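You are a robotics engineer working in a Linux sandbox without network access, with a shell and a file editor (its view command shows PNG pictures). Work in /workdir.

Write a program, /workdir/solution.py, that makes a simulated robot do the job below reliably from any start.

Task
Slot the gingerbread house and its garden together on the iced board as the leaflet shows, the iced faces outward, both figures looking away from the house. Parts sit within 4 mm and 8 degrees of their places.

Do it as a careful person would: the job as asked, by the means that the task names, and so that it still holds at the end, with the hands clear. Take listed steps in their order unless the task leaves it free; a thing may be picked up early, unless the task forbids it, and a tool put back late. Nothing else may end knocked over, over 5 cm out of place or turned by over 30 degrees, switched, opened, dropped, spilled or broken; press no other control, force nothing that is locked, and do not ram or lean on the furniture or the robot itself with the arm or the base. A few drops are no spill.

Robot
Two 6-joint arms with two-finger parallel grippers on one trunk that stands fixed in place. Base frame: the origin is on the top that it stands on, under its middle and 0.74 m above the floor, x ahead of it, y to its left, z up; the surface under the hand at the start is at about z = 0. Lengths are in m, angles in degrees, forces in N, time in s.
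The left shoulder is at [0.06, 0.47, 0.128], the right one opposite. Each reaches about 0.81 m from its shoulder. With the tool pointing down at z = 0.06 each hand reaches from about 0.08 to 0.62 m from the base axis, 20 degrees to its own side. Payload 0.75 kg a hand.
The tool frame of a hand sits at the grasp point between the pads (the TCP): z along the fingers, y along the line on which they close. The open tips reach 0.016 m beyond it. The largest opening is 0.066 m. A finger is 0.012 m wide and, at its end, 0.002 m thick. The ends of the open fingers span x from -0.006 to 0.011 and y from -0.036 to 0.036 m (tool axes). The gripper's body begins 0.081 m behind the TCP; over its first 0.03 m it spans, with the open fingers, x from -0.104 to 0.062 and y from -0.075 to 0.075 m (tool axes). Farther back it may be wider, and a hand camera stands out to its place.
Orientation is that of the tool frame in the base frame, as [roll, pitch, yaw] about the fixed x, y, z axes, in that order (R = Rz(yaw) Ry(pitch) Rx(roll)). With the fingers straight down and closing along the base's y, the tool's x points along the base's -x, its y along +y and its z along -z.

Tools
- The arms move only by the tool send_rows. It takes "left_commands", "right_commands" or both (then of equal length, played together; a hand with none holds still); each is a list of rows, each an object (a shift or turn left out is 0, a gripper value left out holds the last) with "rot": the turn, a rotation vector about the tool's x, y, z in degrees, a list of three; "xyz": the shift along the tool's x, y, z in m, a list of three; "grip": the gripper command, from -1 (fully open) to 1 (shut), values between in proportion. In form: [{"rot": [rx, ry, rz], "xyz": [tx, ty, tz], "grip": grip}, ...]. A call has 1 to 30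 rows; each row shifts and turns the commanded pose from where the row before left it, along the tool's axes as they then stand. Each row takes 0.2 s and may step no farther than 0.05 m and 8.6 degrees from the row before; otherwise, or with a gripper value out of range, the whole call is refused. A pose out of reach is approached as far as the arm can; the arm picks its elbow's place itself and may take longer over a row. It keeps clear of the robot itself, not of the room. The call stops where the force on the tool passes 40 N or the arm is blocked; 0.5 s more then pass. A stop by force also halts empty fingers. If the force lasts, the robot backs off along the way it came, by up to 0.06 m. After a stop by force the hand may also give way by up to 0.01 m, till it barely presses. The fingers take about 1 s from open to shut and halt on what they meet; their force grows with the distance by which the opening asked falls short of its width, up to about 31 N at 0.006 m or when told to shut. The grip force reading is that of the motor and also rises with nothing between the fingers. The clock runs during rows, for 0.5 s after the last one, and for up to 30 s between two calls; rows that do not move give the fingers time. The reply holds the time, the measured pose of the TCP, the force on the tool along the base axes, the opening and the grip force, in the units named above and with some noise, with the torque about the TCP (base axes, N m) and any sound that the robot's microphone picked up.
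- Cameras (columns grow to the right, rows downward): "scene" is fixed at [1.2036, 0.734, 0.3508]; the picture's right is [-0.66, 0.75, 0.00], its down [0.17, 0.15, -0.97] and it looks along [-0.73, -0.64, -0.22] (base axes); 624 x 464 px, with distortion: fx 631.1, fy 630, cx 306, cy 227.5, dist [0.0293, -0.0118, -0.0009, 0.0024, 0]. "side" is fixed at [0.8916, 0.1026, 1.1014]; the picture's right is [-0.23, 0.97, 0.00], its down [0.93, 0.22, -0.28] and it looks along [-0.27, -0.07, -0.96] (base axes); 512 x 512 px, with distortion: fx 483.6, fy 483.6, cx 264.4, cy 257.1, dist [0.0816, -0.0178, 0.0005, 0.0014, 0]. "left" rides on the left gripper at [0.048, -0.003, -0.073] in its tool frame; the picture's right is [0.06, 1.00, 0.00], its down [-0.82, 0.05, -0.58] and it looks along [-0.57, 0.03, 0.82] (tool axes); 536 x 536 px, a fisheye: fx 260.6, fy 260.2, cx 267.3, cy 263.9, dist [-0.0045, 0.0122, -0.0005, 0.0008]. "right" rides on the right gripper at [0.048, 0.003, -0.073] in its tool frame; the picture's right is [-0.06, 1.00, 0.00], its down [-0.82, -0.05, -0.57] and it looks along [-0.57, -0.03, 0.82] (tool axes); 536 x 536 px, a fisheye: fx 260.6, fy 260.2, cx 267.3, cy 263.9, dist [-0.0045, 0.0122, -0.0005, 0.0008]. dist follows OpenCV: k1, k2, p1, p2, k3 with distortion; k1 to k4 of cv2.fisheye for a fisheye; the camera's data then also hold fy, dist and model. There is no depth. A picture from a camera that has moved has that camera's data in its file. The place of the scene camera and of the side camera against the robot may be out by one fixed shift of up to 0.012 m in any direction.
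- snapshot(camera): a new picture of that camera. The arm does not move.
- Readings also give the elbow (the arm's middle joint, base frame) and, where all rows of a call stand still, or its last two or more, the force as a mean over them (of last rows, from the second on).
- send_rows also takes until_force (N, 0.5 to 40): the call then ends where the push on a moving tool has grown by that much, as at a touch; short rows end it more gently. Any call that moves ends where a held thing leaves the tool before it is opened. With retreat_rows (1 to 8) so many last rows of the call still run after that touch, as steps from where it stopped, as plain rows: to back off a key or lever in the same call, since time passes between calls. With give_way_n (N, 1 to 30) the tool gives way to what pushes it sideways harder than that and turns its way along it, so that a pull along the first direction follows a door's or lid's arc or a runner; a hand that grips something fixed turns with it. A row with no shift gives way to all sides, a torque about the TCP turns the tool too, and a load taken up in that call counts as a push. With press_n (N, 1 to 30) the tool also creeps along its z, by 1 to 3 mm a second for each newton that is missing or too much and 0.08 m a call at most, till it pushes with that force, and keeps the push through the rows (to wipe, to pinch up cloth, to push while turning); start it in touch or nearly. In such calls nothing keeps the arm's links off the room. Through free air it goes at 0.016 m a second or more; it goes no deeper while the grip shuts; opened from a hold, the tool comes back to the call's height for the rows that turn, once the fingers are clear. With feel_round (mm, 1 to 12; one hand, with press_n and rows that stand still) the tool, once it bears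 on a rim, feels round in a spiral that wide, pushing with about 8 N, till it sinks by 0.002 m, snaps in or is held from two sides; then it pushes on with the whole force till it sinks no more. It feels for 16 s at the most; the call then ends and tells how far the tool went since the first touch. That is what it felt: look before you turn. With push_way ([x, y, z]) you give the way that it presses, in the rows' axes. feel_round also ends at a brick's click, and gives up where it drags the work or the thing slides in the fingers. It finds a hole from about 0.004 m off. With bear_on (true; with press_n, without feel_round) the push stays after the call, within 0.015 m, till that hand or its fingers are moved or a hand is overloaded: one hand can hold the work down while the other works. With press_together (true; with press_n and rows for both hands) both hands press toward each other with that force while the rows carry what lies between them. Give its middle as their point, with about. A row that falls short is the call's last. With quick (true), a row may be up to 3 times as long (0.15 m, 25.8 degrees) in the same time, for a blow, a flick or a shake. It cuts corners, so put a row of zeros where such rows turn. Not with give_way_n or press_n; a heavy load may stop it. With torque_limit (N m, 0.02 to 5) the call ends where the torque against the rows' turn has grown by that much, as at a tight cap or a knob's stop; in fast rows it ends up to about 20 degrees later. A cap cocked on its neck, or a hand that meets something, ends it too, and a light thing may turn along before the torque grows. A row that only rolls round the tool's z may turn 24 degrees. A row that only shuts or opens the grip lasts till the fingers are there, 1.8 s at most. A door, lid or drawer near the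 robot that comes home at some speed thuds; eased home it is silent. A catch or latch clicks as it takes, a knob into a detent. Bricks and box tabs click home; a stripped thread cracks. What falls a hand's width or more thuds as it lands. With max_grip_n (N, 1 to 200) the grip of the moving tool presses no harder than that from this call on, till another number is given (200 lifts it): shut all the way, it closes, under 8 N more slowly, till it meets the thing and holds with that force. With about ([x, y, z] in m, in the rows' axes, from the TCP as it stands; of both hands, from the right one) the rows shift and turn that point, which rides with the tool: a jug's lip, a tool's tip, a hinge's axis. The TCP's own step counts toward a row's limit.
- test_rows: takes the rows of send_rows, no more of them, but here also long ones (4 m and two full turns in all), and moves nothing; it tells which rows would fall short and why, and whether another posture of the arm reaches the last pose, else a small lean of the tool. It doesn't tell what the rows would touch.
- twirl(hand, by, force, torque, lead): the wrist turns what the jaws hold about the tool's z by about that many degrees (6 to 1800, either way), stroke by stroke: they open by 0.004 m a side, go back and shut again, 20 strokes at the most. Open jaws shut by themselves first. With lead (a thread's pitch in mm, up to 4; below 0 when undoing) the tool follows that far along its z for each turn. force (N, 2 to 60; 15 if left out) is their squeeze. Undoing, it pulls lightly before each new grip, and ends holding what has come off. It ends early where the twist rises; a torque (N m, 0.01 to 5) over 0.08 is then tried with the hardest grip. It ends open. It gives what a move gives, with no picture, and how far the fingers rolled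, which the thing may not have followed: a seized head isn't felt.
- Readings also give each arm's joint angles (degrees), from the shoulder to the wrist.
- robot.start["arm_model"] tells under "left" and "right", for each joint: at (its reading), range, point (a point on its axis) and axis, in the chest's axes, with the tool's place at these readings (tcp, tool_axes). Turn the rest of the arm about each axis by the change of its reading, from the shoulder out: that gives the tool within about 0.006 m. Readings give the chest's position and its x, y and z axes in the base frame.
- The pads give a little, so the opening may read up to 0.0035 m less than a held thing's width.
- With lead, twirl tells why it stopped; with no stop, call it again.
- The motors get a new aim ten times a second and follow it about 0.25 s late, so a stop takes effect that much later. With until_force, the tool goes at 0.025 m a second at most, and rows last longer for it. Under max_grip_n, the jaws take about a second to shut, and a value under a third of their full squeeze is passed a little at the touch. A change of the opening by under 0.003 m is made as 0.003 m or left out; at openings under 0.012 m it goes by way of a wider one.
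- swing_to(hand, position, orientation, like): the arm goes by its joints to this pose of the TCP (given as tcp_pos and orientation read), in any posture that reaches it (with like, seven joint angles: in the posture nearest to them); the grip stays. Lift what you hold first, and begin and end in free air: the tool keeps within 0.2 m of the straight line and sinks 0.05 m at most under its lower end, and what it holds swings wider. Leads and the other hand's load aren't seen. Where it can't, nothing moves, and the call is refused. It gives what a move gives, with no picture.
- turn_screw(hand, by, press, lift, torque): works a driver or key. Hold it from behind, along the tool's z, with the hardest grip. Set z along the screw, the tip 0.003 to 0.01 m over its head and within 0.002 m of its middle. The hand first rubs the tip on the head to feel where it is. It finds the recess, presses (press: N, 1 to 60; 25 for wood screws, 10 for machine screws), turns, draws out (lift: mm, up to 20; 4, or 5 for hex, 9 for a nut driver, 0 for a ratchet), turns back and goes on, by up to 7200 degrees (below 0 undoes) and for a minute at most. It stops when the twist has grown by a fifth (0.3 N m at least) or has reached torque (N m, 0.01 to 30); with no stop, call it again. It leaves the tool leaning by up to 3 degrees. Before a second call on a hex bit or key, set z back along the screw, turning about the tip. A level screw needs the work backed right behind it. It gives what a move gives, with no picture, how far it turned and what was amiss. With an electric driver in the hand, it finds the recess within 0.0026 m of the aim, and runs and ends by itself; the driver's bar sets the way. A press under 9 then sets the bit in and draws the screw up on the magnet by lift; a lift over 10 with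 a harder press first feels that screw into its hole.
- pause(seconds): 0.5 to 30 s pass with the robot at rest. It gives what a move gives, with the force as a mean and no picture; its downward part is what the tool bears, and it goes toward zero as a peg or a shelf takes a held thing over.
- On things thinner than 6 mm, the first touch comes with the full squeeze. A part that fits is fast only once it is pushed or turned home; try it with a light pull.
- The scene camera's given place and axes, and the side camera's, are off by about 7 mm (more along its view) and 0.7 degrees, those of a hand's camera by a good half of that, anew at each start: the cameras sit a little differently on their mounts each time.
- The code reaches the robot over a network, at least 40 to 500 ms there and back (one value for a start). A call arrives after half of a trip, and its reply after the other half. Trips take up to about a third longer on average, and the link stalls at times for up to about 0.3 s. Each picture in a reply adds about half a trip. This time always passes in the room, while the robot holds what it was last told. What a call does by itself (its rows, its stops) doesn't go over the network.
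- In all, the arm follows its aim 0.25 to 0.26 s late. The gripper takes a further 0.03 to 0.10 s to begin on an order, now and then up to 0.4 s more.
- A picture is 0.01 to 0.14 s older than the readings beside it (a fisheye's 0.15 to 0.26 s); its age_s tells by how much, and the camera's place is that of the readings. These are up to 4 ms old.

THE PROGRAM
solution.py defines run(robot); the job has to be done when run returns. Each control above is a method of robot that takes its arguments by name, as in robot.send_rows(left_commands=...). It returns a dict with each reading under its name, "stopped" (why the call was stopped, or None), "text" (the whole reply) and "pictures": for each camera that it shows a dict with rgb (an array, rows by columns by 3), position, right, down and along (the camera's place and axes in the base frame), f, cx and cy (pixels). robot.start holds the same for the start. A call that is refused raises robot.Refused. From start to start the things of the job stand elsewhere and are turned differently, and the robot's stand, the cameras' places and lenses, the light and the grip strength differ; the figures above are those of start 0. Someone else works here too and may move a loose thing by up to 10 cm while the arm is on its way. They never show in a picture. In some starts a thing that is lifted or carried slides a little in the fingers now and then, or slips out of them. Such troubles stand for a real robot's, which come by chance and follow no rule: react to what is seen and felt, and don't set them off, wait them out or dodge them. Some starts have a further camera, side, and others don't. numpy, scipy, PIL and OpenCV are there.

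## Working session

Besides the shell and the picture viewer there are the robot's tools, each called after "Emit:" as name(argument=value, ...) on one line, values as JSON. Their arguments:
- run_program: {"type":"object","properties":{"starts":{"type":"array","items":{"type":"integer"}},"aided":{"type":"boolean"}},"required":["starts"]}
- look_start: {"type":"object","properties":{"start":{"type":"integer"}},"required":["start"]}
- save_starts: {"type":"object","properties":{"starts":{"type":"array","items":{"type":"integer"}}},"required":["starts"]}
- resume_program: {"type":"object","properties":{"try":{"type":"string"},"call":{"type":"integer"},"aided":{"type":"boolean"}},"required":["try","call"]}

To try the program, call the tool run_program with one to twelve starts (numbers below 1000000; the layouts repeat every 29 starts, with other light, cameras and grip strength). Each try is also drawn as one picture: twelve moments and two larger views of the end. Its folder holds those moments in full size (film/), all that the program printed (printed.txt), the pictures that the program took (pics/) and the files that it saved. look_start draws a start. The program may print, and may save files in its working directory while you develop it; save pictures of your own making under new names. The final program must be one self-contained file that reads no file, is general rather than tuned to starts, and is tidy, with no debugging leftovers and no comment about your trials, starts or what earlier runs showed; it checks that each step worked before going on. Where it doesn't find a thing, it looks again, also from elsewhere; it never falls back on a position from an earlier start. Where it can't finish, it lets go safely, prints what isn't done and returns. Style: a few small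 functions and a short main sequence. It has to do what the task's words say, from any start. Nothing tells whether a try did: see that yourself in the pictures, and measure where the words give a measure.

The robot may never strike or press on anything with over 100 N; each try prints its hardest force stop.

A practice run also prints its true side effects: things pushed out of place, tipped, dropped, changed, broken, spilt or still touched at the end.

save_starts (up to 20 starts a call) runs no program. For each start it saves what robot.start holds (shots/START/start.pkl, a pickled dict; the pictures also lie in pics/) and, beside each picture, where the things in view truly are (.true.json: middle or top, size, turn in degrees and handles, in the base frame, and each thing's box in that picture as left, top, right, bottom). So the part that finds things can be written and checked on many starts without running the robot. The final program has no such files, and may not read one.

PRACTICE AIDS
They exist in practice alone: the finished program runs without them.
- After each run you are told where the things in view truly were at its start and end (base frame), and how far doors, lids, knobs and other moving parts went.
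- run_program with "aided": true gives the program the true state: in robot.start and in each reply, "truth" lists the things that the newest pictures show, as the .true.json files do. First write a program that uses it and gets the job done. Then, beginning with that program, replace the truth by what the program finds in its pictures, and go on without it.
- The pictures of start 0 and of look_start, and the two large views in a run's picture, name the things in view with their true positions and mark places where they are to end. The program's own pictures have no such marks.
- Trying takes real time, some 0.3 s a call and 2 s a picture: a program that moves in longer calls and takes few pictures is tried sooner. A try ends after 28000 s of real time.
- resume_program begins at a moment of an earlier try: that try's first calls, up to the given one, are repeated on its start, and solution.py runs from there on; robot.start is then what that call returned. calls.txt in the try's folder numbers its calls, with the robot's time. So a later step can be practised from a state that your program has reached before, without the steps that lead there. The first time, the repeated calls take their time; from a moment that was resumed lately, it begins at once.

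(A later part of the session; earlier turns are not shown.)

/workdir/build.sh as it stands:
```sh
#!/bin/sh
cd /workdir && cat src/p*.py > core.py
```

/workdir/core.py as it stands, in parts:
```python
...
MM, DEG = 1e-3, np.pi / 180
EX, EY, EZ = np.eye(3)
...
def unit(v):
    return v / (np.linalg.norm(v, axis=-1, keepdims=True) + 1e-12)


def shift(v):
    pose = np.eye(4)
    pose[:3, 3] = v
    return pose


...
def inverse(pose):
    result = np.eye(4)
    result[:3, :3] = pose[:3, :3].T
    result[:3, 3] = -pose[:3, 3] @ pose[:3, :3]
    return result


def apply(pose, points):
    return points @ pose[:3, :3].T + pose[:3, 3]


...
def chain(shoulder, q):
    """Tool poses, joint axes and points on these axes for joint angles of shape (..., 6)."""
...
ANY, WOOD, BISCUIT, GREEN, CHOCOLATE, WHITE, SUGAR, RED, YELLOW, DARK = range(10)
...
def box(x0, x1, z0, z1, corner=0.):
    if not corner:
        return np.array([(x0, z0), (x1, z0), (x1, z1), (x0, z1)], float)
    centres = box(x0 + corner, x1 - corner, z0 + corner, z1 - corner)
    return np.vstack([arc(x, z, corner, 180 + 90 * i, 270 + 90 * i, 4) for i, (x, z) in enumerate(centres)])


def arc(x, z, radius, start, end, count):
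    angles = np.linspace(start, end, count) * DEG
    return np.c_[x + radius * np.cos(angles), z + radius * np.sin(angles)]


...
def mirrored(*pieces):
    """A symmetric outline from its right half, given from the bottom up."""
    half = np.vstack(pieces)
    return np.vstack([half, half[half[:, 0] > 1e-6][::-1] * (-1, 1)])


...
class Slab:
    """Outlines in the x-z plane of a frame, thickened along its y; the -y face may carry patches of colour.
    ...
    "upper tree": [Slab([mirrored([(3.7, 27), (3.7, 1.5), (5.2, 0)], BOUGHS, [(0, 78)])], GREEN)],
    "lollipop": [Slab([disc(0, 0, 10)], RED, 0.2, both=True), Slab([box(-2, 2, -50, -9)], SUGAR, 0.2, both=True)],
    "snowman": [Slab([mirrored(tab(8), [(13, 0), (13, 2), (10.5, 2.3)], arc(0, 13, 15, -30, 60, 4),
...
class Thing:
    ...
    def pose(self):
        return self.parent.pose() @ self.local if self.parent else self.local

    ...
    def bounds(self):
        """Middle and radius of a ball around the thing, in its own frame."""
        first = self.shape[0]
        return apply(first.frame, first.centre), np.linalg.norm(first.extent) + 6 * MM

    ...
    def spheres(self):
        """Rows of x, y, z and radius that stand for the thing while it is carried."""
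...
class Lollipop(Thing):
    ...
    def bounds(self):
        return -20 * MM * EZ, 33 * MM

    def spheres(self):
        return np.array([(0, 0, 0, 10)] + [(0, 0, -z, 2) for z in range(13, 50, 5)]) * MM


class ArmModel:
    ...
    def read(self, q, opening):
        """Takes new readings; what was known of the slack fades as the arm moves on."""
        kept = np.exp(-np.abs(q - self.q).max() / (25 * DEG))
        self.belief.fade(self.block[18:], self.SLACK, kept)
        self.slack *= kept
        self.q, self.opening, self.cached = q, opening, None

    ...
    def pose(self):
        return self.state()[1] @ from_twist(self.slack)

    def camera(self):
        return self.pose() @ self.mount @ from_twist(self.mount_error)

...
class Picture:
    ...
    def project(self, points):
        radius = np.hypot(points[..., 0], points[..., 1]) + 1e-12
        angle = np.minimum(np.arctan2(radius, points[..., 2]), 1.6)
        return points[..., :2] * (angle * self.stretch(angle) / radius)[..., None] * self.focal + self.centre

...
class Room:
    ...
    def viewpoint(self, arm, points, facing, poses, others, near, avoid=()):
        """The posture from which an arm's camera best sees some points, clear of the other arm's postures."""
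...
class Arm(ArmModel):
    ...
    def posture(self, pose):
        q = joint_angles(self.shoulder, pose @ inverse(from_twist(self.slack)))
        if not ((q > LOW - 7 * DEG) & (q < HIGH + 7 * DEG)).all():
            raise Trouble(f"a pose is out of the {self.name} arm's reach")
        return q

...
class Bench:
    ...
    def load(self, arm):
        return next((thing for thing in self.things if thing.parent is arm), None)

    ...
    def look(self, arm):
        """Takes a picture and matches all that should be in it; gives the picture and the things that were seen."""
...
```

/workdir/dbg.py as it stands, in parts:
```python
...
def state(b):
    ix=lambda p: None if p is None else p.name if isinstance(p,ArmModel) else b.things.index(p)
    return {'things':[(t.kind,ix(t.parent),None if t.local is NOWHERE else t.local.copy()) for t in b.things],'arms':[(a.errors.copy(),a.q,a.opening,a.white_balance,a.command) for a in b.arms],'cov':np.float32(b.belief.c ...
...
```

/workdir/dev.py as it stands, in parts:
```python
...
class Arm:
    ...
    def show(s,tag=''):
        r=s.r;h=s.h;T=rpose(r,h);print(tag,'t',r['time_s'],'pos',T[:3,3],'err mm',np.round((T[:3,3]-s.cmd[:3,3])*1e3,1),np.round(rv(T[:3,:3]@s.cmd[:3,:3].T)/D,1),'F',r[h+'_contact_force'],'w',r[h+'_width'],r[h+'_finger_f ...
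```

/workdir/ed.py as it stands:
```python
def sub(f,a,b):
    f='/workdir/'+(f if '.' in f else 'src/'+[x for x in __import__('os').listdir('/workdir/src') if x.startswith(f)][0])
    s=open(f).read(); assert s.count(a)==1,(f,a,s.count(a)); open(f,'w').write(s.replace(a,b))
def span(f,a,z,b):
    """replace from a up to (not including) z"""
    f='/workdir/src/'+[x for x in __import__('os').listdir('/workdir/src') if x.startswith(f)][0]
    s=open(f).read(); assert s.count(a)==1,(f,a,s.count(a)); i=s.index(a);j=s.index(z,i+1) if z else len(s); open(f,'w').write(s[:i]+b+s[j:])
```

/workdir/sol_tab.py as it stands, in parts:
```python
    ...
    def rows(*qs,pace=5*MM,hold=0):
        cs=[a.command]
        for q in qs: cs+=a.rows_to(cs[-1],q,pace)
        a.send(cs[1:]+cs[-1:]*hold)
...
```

```bash
cd /workdir && grep -n -A46 'MOVE lollipop left cost 1.0' runs/035_start55/log.txt | grep -v '      h' | cut -c1-150;  grep -A76 'MOVE lollipop left cost 1.2 width 20 lean 51' runs/035_start79/log.txt | grep -v '      h' | cut -c1-150
```

```text
554:MOVE lollipop left cost 1.0 width 20 lean 45 tip 11 grasp at [-7.6 -4.1  5.9] board (450,74,165) call 972 t 2438 
555-   look 176 l board:62/105 lrack:91/348 chimne:79/148 lollip:86/102
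556-   look 177 l lrack:81/158 lollip:86/79
557-   grip lollipop w 17.7 err [-2.5 -0.9 0.1 | 0.3 -0.1 0.3] q [ 17.8   8.  138.2 -82.1  29.8 142.5]
558-   look 178 r board:63/125 lollip:98/102
559-   look 179 l board:76/215 rrack:96/25 lollip:100/35
560-   inhand [2.3 0.7 -0.2 | 1.0 -1.8 1.2] q [-27.   42.3  67.9 -51.4  55.4 -25.9] leeway [0. 0.]
569-    engage 12 [0. 0.] True
573-   look 180 r board:70/124 lollip:93/81
574-   look 181 l board:82/218 rrack:100/16 lollip:100/33
575-    review h 10.9 top 11.0 [-7.3 -1.4] rot [ 3.9  1.7 -0.1] inhand [4.5 1.0 -4.4 | 3.0 -3.1 4.2]
577-   look 182 r board:75/128 lollip:95/94
578-   look 183 l board:77/224 rrack:100/16 lollip:100/33
579-    review h 22.6 top 22.9 [-8.1 -4.2] rot [9.  1.  0.3] inhand [4.7 0.8 -4.5 | 1.5 -4.0 3.5]
583-    engage 12 [0. 0.] True
587-   look 184 r board:81/123 lollip:97/77
588-   look 185 l board:87/217 rrack:95/24 lollip:100/33
589-    review h 9.7 top 9.7 [-1.7  3.2] rot [-0.  -0.8 -0.1] inhand [4.7 0.6 -4.9 | 0.9 -3.0 2.9]
591-   look 186 r board:84/132 lollip:98/93
592-   look 187 l board:80/218 rrack:100/21 lollip:100/33
593-    review h 21.5 top 21.9 [0.3 2.5] rot [10.6 -2.5 -1. ] inhand [4.2 0.7 -4.6 | 1.0 -0.3 1.5]
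596-    engage 12 [0. 1.] True
600-   look 188 r board:86/125 lollip:98/79
MOVE lollipop left cost 1.2 width 20 lean 51 tip 11 grasp at [10.7 -4.6  6.6] board (461,87,166) call 947 t 2251 
   look 172 l lollip:98/116
   look 173 l lrack:100/15 lollip:98/83
   grip lollipop w 17.6 err [-0.5 -0.3 0.3 | -0.1 0.1 -0.0] q [ -38.3    4.6  139.7   41.9   63.3 -148.7]
   look 174 r board:77/175 lrack:90/132 chimne:89/67 lollip:96/104 lollip:100/30
   look 175 l board:93/100 leafle:76/39 rrack:95/85 lollip:100/33 lollip:96/65
   inhand [0.4 0.3 -1.3 | -0.9 0.6 0.2] q [ -23.2   38.3   77.1  -66.9   47.9 -143.9] leeway [0. 0.]
    engage 12 [0. 0.] True
   look 176 r board:79/164 lrack:88/60 chimne:90/75 lollip:98/81 lollip:97/37
   look 177 l board:95/64 rrack:90/95 lollip:100/33
    review h 10.7 top 10.7 [ -4.1 -16.2] rot [-0.7  0.2  0.6] inhand [1.6 0.3 -2.7 | 0.1 0.2 -0.2]
   look 178 r board:78/160 lrack:90/70 chimne:93/75 lollip:94/103 lollip:94/37
   look 179 l board:92/85 !leafle:33/24 rrack:87/54 lollip:100/32 lollip:100/37
    review h 20.2 top 20.5 [ -3.4 -16.7] rot [10.3 -0.6 -0.6] inhand [1.9 0.5 -2.9 | 0.7 -0.5 -0.2]
    engage 12 [0. 0.] True
   look 180 r board:81/159 lrack:96/50 chimne:93/77 lollip:100/79 lollip:97/36
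   look 181 l board:92/88 rrack:94/106 lollip:100/33
    review h 10.0 top 9.9 [ 0.3 -2.3] rot [-1.4 -2.6  0.1] inhand [2.8 0.9 -3.1 | 3.2 -3.4 -1.1]
   look 182 r board:80/166 lrack:95/46 chimne:91/78 lollip:96/103 lollip:94/35
   look 183 l board:95/86 !leafle:0/14 rrack:96/58 lollip:100/32 lollip:96/29
    review h 19.1 top 19.5 [ 3.7 -2.8] rot [11.4 -1.3 -0.3] inhand [3.0 1.0 -2.9 | 2.9 -4.4 -2.1]
    engage 12 [0. 1.] True
   look 184 r board:83/165 lrack:100/18 chimne:85/78 lollip:100/82 lollip:91/35
   look 185 l board:91/81 rrack:91/94 lollip:100/32
    review h 9.9 top 9.8 [-2.  -2.4] rot [-1.2 -0.7 -0. ] inhand [3.5 1.1 -3.0 | 4.3 -6.0 -2.1]
   look 186 r board:79/167 lrack:100/31 chimne:87/78 lollip:94/103 lollip:94/35
   look 187 l board:87/80 rrack:97/47 lollip:96/32 lollip:95/22
    review h 22.0 top 22.4 [-1.1 -4.3] rot [ 9.8 -0.5 -0.4] inhand [3.7 1.5 -3.1 | 5.1 -6.6 -1.6]
    engage 12 [ 0. -1.] True
   look 188 r board:81/161 chimne:83/78 lollip:100/80 lollip:91/36
   look 189 l board:93/74 rrack:94/71 lollip:100/33
    review h 9.2 top 9.1 [-0.8 -4.2] rot [-0.7  0.1  0.6] inhand [3.8 1.6 -2.9 | 6.2 -7.1 -1.7]
   look 190 r board:80/162 !lrack:92/13 chimne:85/78 lollip:93/102 lollip:94/36
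   look 191 l board:93/78 rrack:95/44 lollip:100/32 !lollip:100/13
    review h 19.6 top 20.0 [ 1.  -4.2] rot [10.2 -0.6 -0.1] inhand [3.8 1.9 -2.8 | 6.6 -7.4 -1.8]
```

```bash
cd /workdir && cat > showh.py <<'E'
"""python showh.py RUN N..: crops around the held lollipop; model stick axis (green), hole (blue cross)"""
import sys,glob;from show import *
import dbg;dbg.L=lambda *a:None
run=sorted(glob.glob('/workdir/runs/'+sys.argv[1]+'*'))[0];ims=[];W=400
for n in map(int,sys.argv[2:]):
    b,a=load(run,n);ts=[t for t in b.lollipops]
    t=([t for t in ts if t.parent in b.arms] or [t for t in ts if t.place is None] or ts)[0]
    pic,seen=b.look(a);C=inverse(a.camera());m,r=t.bounds();p=apply(C@t.pose(),m*1.4)
    x,y=pic.project(p).astype(int);w=int(min(200,1.25*r*260/np.linalg.norm(p)));k=max(1,round(W/2/w))*2
    x,y=np.clip((x,y),w,536-w)
    im=cv2.resize(np.uint8(np.clip(pic.rgb*255,0,255)),None,fx=k,fy=k,interpolation=cv2.INTER_CUBIC)
    px=lambda P:tuple(((pic.project(P)+.5)*k-.5).astype(int).tolist())
    for z in (0,40,45,50): cv2.circle(im,px(apply(C@t.pose(),-EZ*z*MM)),3,(0,255,0),-1)
    for s in (-1,1): cv2.drawMarker(im,px(apply(C@b.board.pose(),np.array([s*108,-25,0])*MM)),(0,0,255),cv2.MARKER_CROSS,14,2)
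    ims.append(cv2.resize(im[(y-w)*k:(y+w)*k,(x-w)*k:(x+w)*k],(W,W),interpolation=cv2.INTER_AREA))
while len(ims)>4 and len(ims)%4: ims.append(ims[0]*0)
cv2.imwrite('/workdir/w/show.png',np.vstack([np.hstack(ims[i:i+4]) for i in range(0,len(ims),4)])[:,:,::-1])
E
python showh.py 035_start55 178 180 182 184 186 188 192 179; cp w/show.png w/a.png; python showh.py 035_start79 174 176 178 180 182 184 188 175; python -c "
import cv2,numpy as np
cv2.imwrite('w/show.png',np.vstack([cv2.imread('w/a.png'),cv2.imread('w/show.png')]))"
```

```text
(no output)
```

View /workdir/w/show.png

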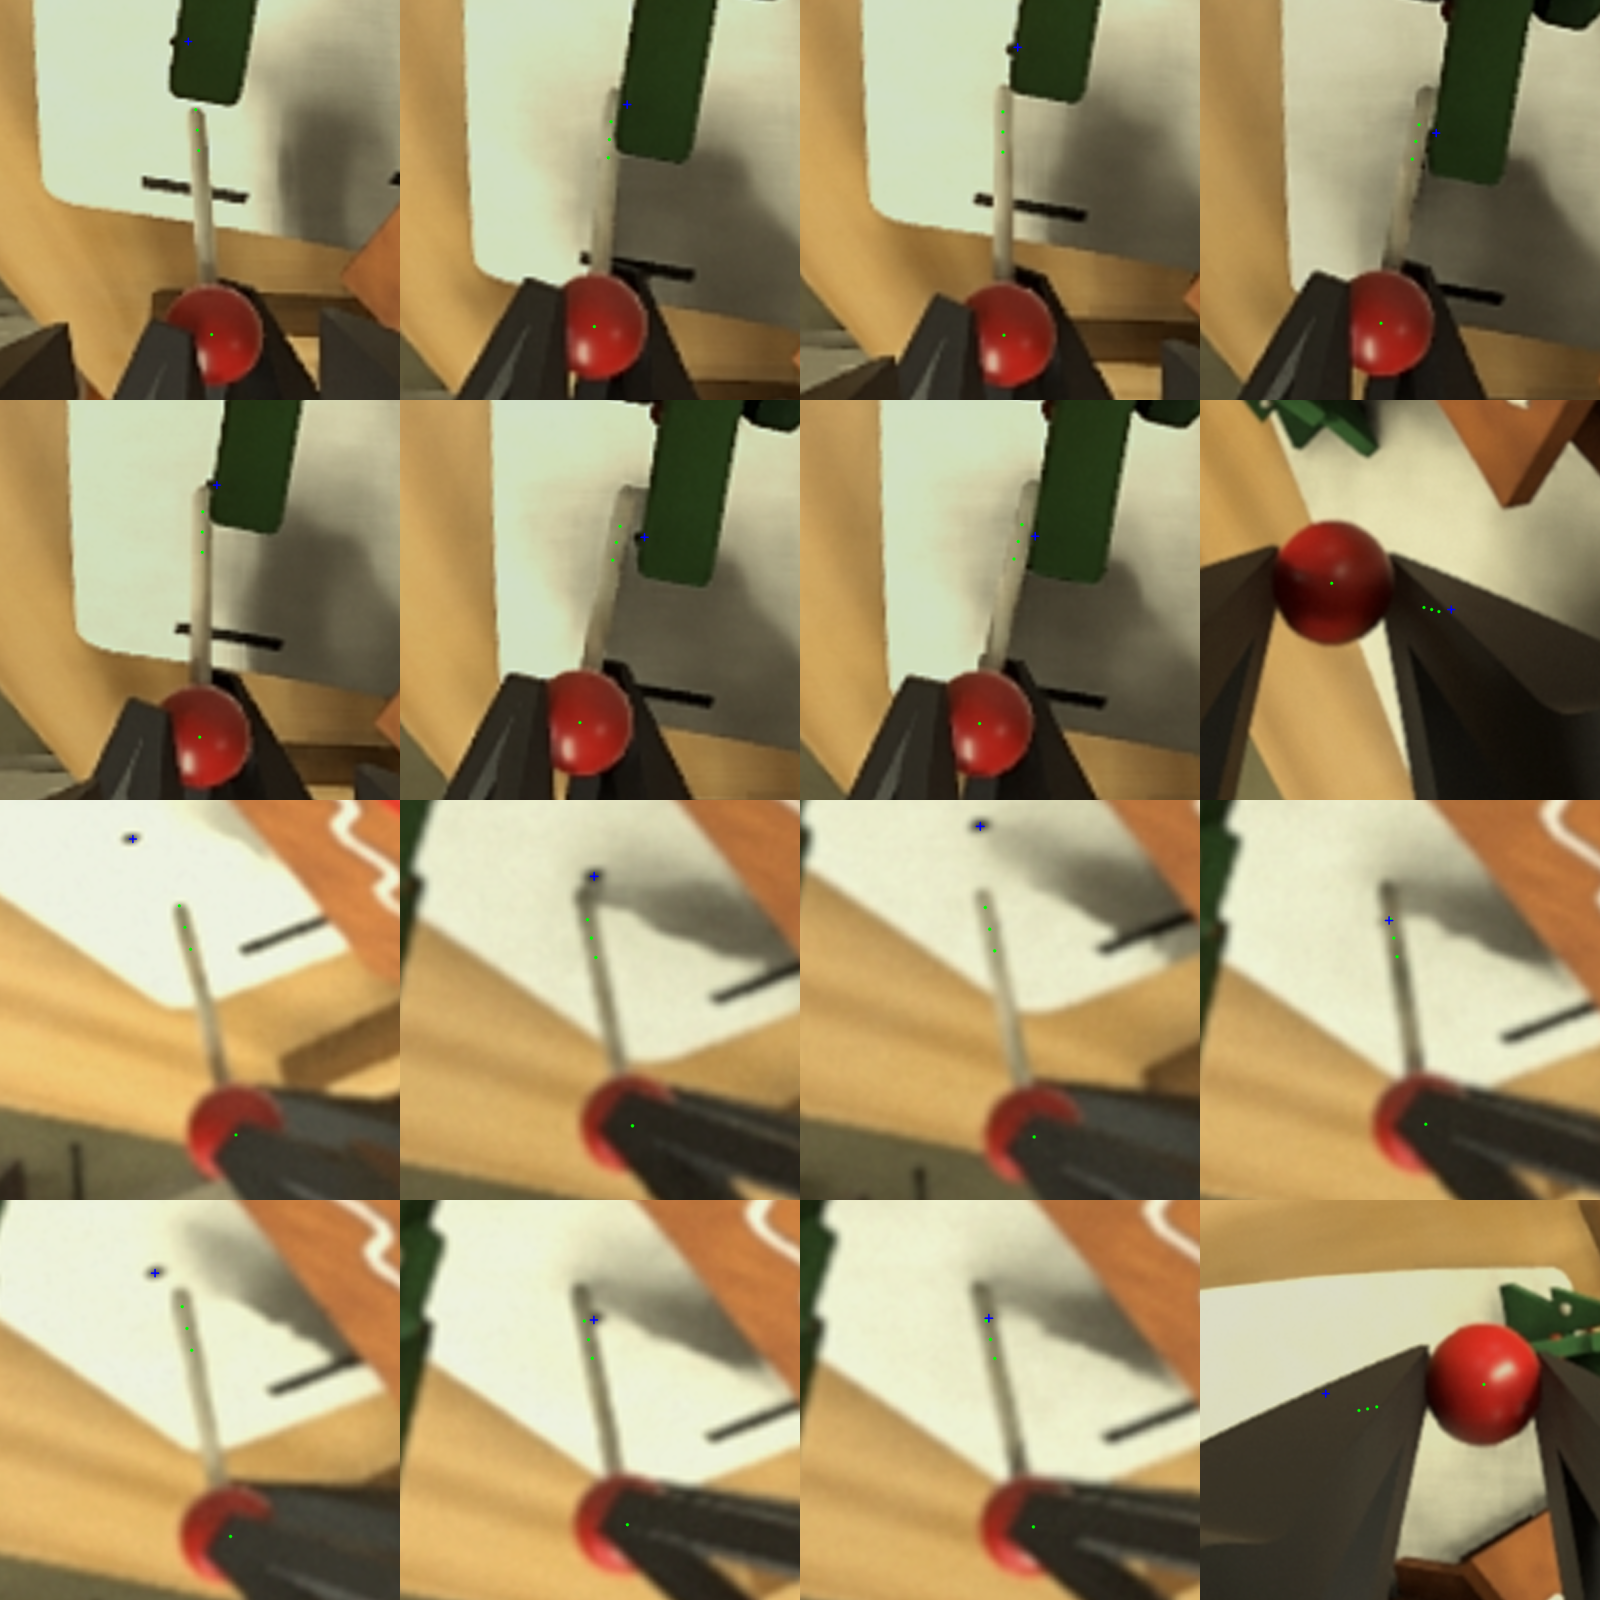

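```bash
cd /workdir && cp -r src w/src_035 && python - <<'E'
from ed import *
sub('p2','Slab([box(-2, 2, -50, -9)], SUGAR, 0.2, both=True)]','Slab([mirrored(arc(0, -48, 2, -90, 0, 4), [(2, -9)])], SUGAR, 0.2, both=True)]')
E
./build.sh; sed -i 's/^    pic,seen=b.look(a);C=/    b.belief.loosen(t.block,sigmas(0,0,0,1,1,0)*float(os.environ.get("D",0)))\n    pic,seen=b.look(a);print(n,t.edges_seen,round(t.support,2),np.round(t.pose()[:3,2],2));C=/' showh.py; export D=8; python showh.py 035_start55 178 180 182 184 186 188 190 192; cp w/show.png w/a.png; python showh.py 035_start79 174 176 178 180 182 184 186 188; python -c "
import cv2,numpy as np
cv2.imwrite('w/show.png',np.vstack([cv2.imread('w/a.png'),cv2.imread('w/show.png')]))"
```

```text
178 100 0.98 [-0.2  0.1  1. ]
180 87 0.94 [-0.1  0.1  1. ]
182 95 0.95 [-0.1  0.1  1. ]
184 78 0.97 [-0. -0.  1.]
186 87 0.94 [-0.1  0.1  1. ]
188 76 0.96 [-0.  -0.1  1. ]
190 93 0.97 [-0.1  0.1  1. ]
192 80 0.9 [-0.1  0.   1. ]
174 104 0.99 [0.1 0.2 1. ]
176 85 0.98 [-0.  -0.1  1. ]
178 99 0.96 [0.1 0.1 1. ]
180 79 1.0 [-0.  -0.1  1. ]
182 102 0.94 [0.2 0.2 1. ]
184 79 1.0 [-0.1 -0.1  1. ]
186 98 0.97 [0.1 0.1 1. ]
188 78 1.0 [-0.  -0.1  1. ]
```

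View /workdir/w/show.png

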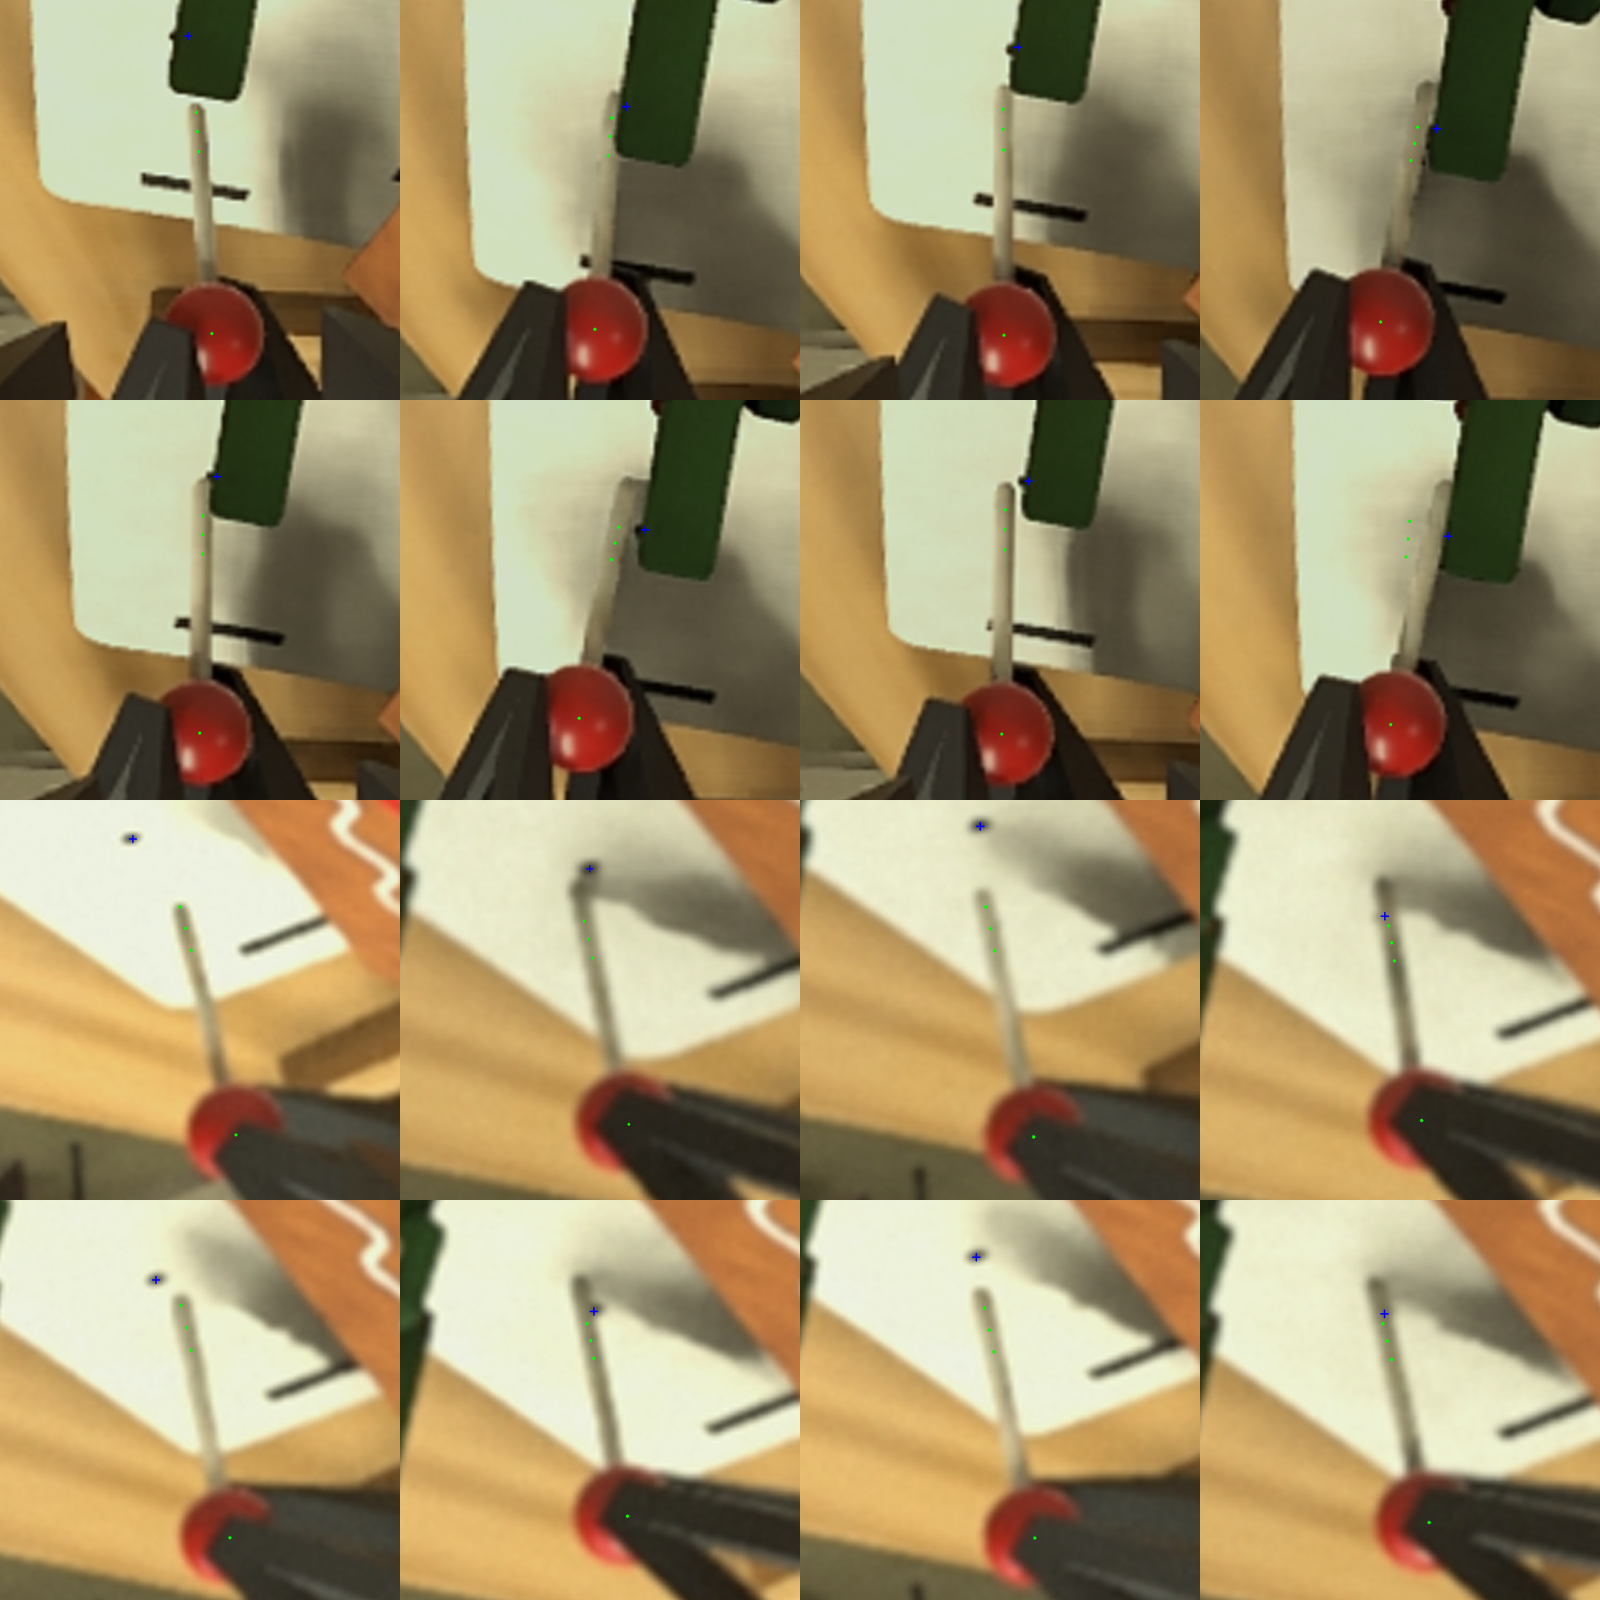

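```bash
cd /workdir && cat > t42.py <<'E'
import sys,glob,re;from show import *
import dbg;dbg.L=lambda *a:None
for f in sorted(glob.glob('runs/035_start*/log.txt')):
    ls=open(f).read().split('\n')
    for i,l in enumerate(ls):
        if l.startswith('MOVE lollipop') and 'STOPOVER' not in l:
            j=next((j for j in range(i,i+14) if 'inhand' in ls[j]),None)
            if j is None: continue
            n=int(ls[j-2].split()[1]);b,a=load(f[:-8],n);t=b.load(a.partner)
            if t is None: continue
            P=t.pose();rows=t.spheres();points=apply(P,rows[:,:3]);poses={e:e.pose() for e in b.things}
            eye=a.camera()[:3,3];az=lambda e:np.degrees(np.arctan2(*(e-P[:3,3])[1::-1]))
            others=np.array([a.partner.state()[0],a.partner.posture(shift(-EZ*.03)@a.partner.pose())])
            facing=unit(np.cross(P[:3,2],eye-P[:3,3]))
            out=[]
            for k in (1,3):
                try:
                    q=b.room.viewpoint(a,points,facing*k,poses,others,a.q,[eye]);e=(chain(a.shoulder,q)[0]@a.mount)[:3,3]
                    out.append('az %4.0f d %.2f z %.2f'%(az(e),np.linalg.norm(e-P[:3,3]),e[2]))
                except Barred: out.append('barred')
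            print(f[5:16],P[:2,3]*1e3,'first az %4.0f d %.2f z %.2f'%(az(eye),np.linalg.norm(eye-P[:3,3]),eye[2]),'| own az %4.0f'%az(a.partner.camera()[:3,3]),'|',*out,flush=True)
E
time python t42.py
```

```text
035_start53 [422.7 121.8] first az -146 d 0.21 z 0.17 | own az  100 | az  -84 d 0.27 z 0.22 az  -87 d 0.27 z 0.19
035_start53 [555.2 123.1] first az -115 d 0.23 z 0.19 | own az   78 | az  -78 d 0.24 z 0.15 az  -77 d 0.20 z 0.16
035_start54 [432.3 122.9] first az -120 d 0.17 z 0.17 | own az  141 | az -155 d 0.23 z 0.22 az -152 d 0.22 z 0.20
035_start54 [584.6  99.6] first az -137 d 0.18 z 0.16 | own az  135 | az  -96 d 0.21 z 0.12 az  -94 d 0.21 z 0.13
035_start55 [404.5  76.4] first az -155 d 0.15 z 0.16 | own az   74 | az -114 d 0.19 z 0.18 az  -91 d 0.28 z 0.20
035_start55 [548.3  80.2] first az  -98 d 0.15 z 0.14 | own az  127 | az -136 d 0.26 z 0.21 az -130 d 0.23 z 0.16
035_start55 [553.7  82.7] first az  -99 d 0.17 z 0.14 | own az  136 | az -147 d 0.21 z 0.20 az -144 d 0.25 z 0.21
035_start55 [550.2  70.3] first az -102 d 0.18 z 0.17 | own az   64 | az  -77 d 0.27 z 0.16 az  -71 d 0.22 z 0.13
035_start56 [421.3 157. ] first az -139 d 0.16 z 0.17 | own az   24 | az  -70 d 0.27 z 0.26 az  -63 d 0.28 z 0.23
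035_start56 [574.8 101.7] first az -119 d 0.22 z 0.13 | own az  119 | az  -85 d 0.26 z 0.16 az  -82 d 0.23 z 0.15
035_start57 [426.9  24.7] first az -163 d 0.16 z 0.17 | own az  120 | az  -89 d 0.27 z 0.21 az -110 d 0.21 z 0.17
035_start57 [559.2  58.1] first az -114 d 0.18 z 0.17 | own az  125 | az -171 d 0.24 z 0.21 az  171 d 0.26 z 0.22
035_start59 [426.2 130. ] first az -117 d 0.19 z 0.17 | own az   36 | az  -85 d 0.24 z 0.23 az  -66 d 0.28 z 0.22
035_start59 [416.1 134.4] first az -117 d 0.24 z 0.20 | own az   33 | az -153 d 0.26 z 0.24 az -148 d 0.28 z 0.26
035_start59 [416.1 134.4] first az -117 d 0.24 z 0.20 | own az   33 | az -145 d 0.26 z 0.23 az -151 d 0.27 z 0.25
035_start59 [577.6  98.7] first az -109 d 0.19 z 0.15 | own az   79 | az -145 d 0.28 z 0.19 az -143 d 0.29 z 0.22
035_start60 [395.1 140.8] first az -148 d 0.16 z 0.18 | own az   50 | az  -97 d 0.26 z 0.21 az  -84 d 0.28 z 0.20
035_start60 [543.7  -3.7] first az -124 d 0.15 z 0.16 | own az  116 | az  -80 d 0.17 z 0.11 az  -70 d 0.13 z 0.13
035_start63 [417.1   7.9] first az -126 d 0.15 z 0.15 | own az  117 | az  -78 d 0.25 z 0.23 az  -68 d 0.15 z 0.18
035_start63 [585.8  27. ] first az -137 d 0.18 z 0.17 | own az   71 | az  -98 d 0.22 z 0.14 az  -74 d 0.20 z 0.13
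035_start66 [396.   29.4] first az -113 d 0.15 z 0.16 | own az   66 | az -169 d 0.17 z 0.20 az -172 d 0.19 z 0.19
035_start66 [549.1  39.5] first az -124 d 0.17 z 0.19 | own az  106 | az  -78 d 0.22 z 0.14 az  -72 d 0.23 z 0.17
035_start67 [405.5 127.8] first az -128 d 0.17 z 0.17 | own az   79 | az  -86 d 0.25 z 0.18 az  -84 d 0.26 z 0.22
035_start67 [587.2  28.2] first az -107 d 0.16 z 0.14 | own az  131 | az -149 d 0.28 z 0.21 az -146 d 0.19 z 0.16
035_start68 [461.6 126.4] first az -166 d 0.21 z 0.15 | own az   27 | az -126 d 0.17 z 0.17 az -128 d 0.20 z 0.17
035_start68 [549.7  93.8] first az -122 d 0.18 z 0.16 | own az  115 | az  -93 d 0.24 z 0.13 az  -79 d 0.22 z 0.20
035_start79 [439.  135.3] first az -105 d 0.27 z 0.20 | own az  124 | az -159 d 0.16 z 0.17 az -135 d 0.15 z 0.15
035_start79 [572.2  96.2] first az -124 d 0.21 z 0.16 | own az   71 | az  -94 d 0.24 z 0.13 az  -86 d 0.22 z 0.14
035_start79 [576.2  94.5] first az -111 d 0.24 z 0.16 | own az   54 | az -154 d 0.29 z 0.22 az -151 d 0.22 z 0.21
035_start79 [559.7  82.4] first az -105 d 0.20 z 0.13 | own az  121 | az -137 d 0.20 z 0.17 az  -74 d 0.26 z 0.17
real	0m4.659s
user	0m4.567s
sys	0m0.220s
```

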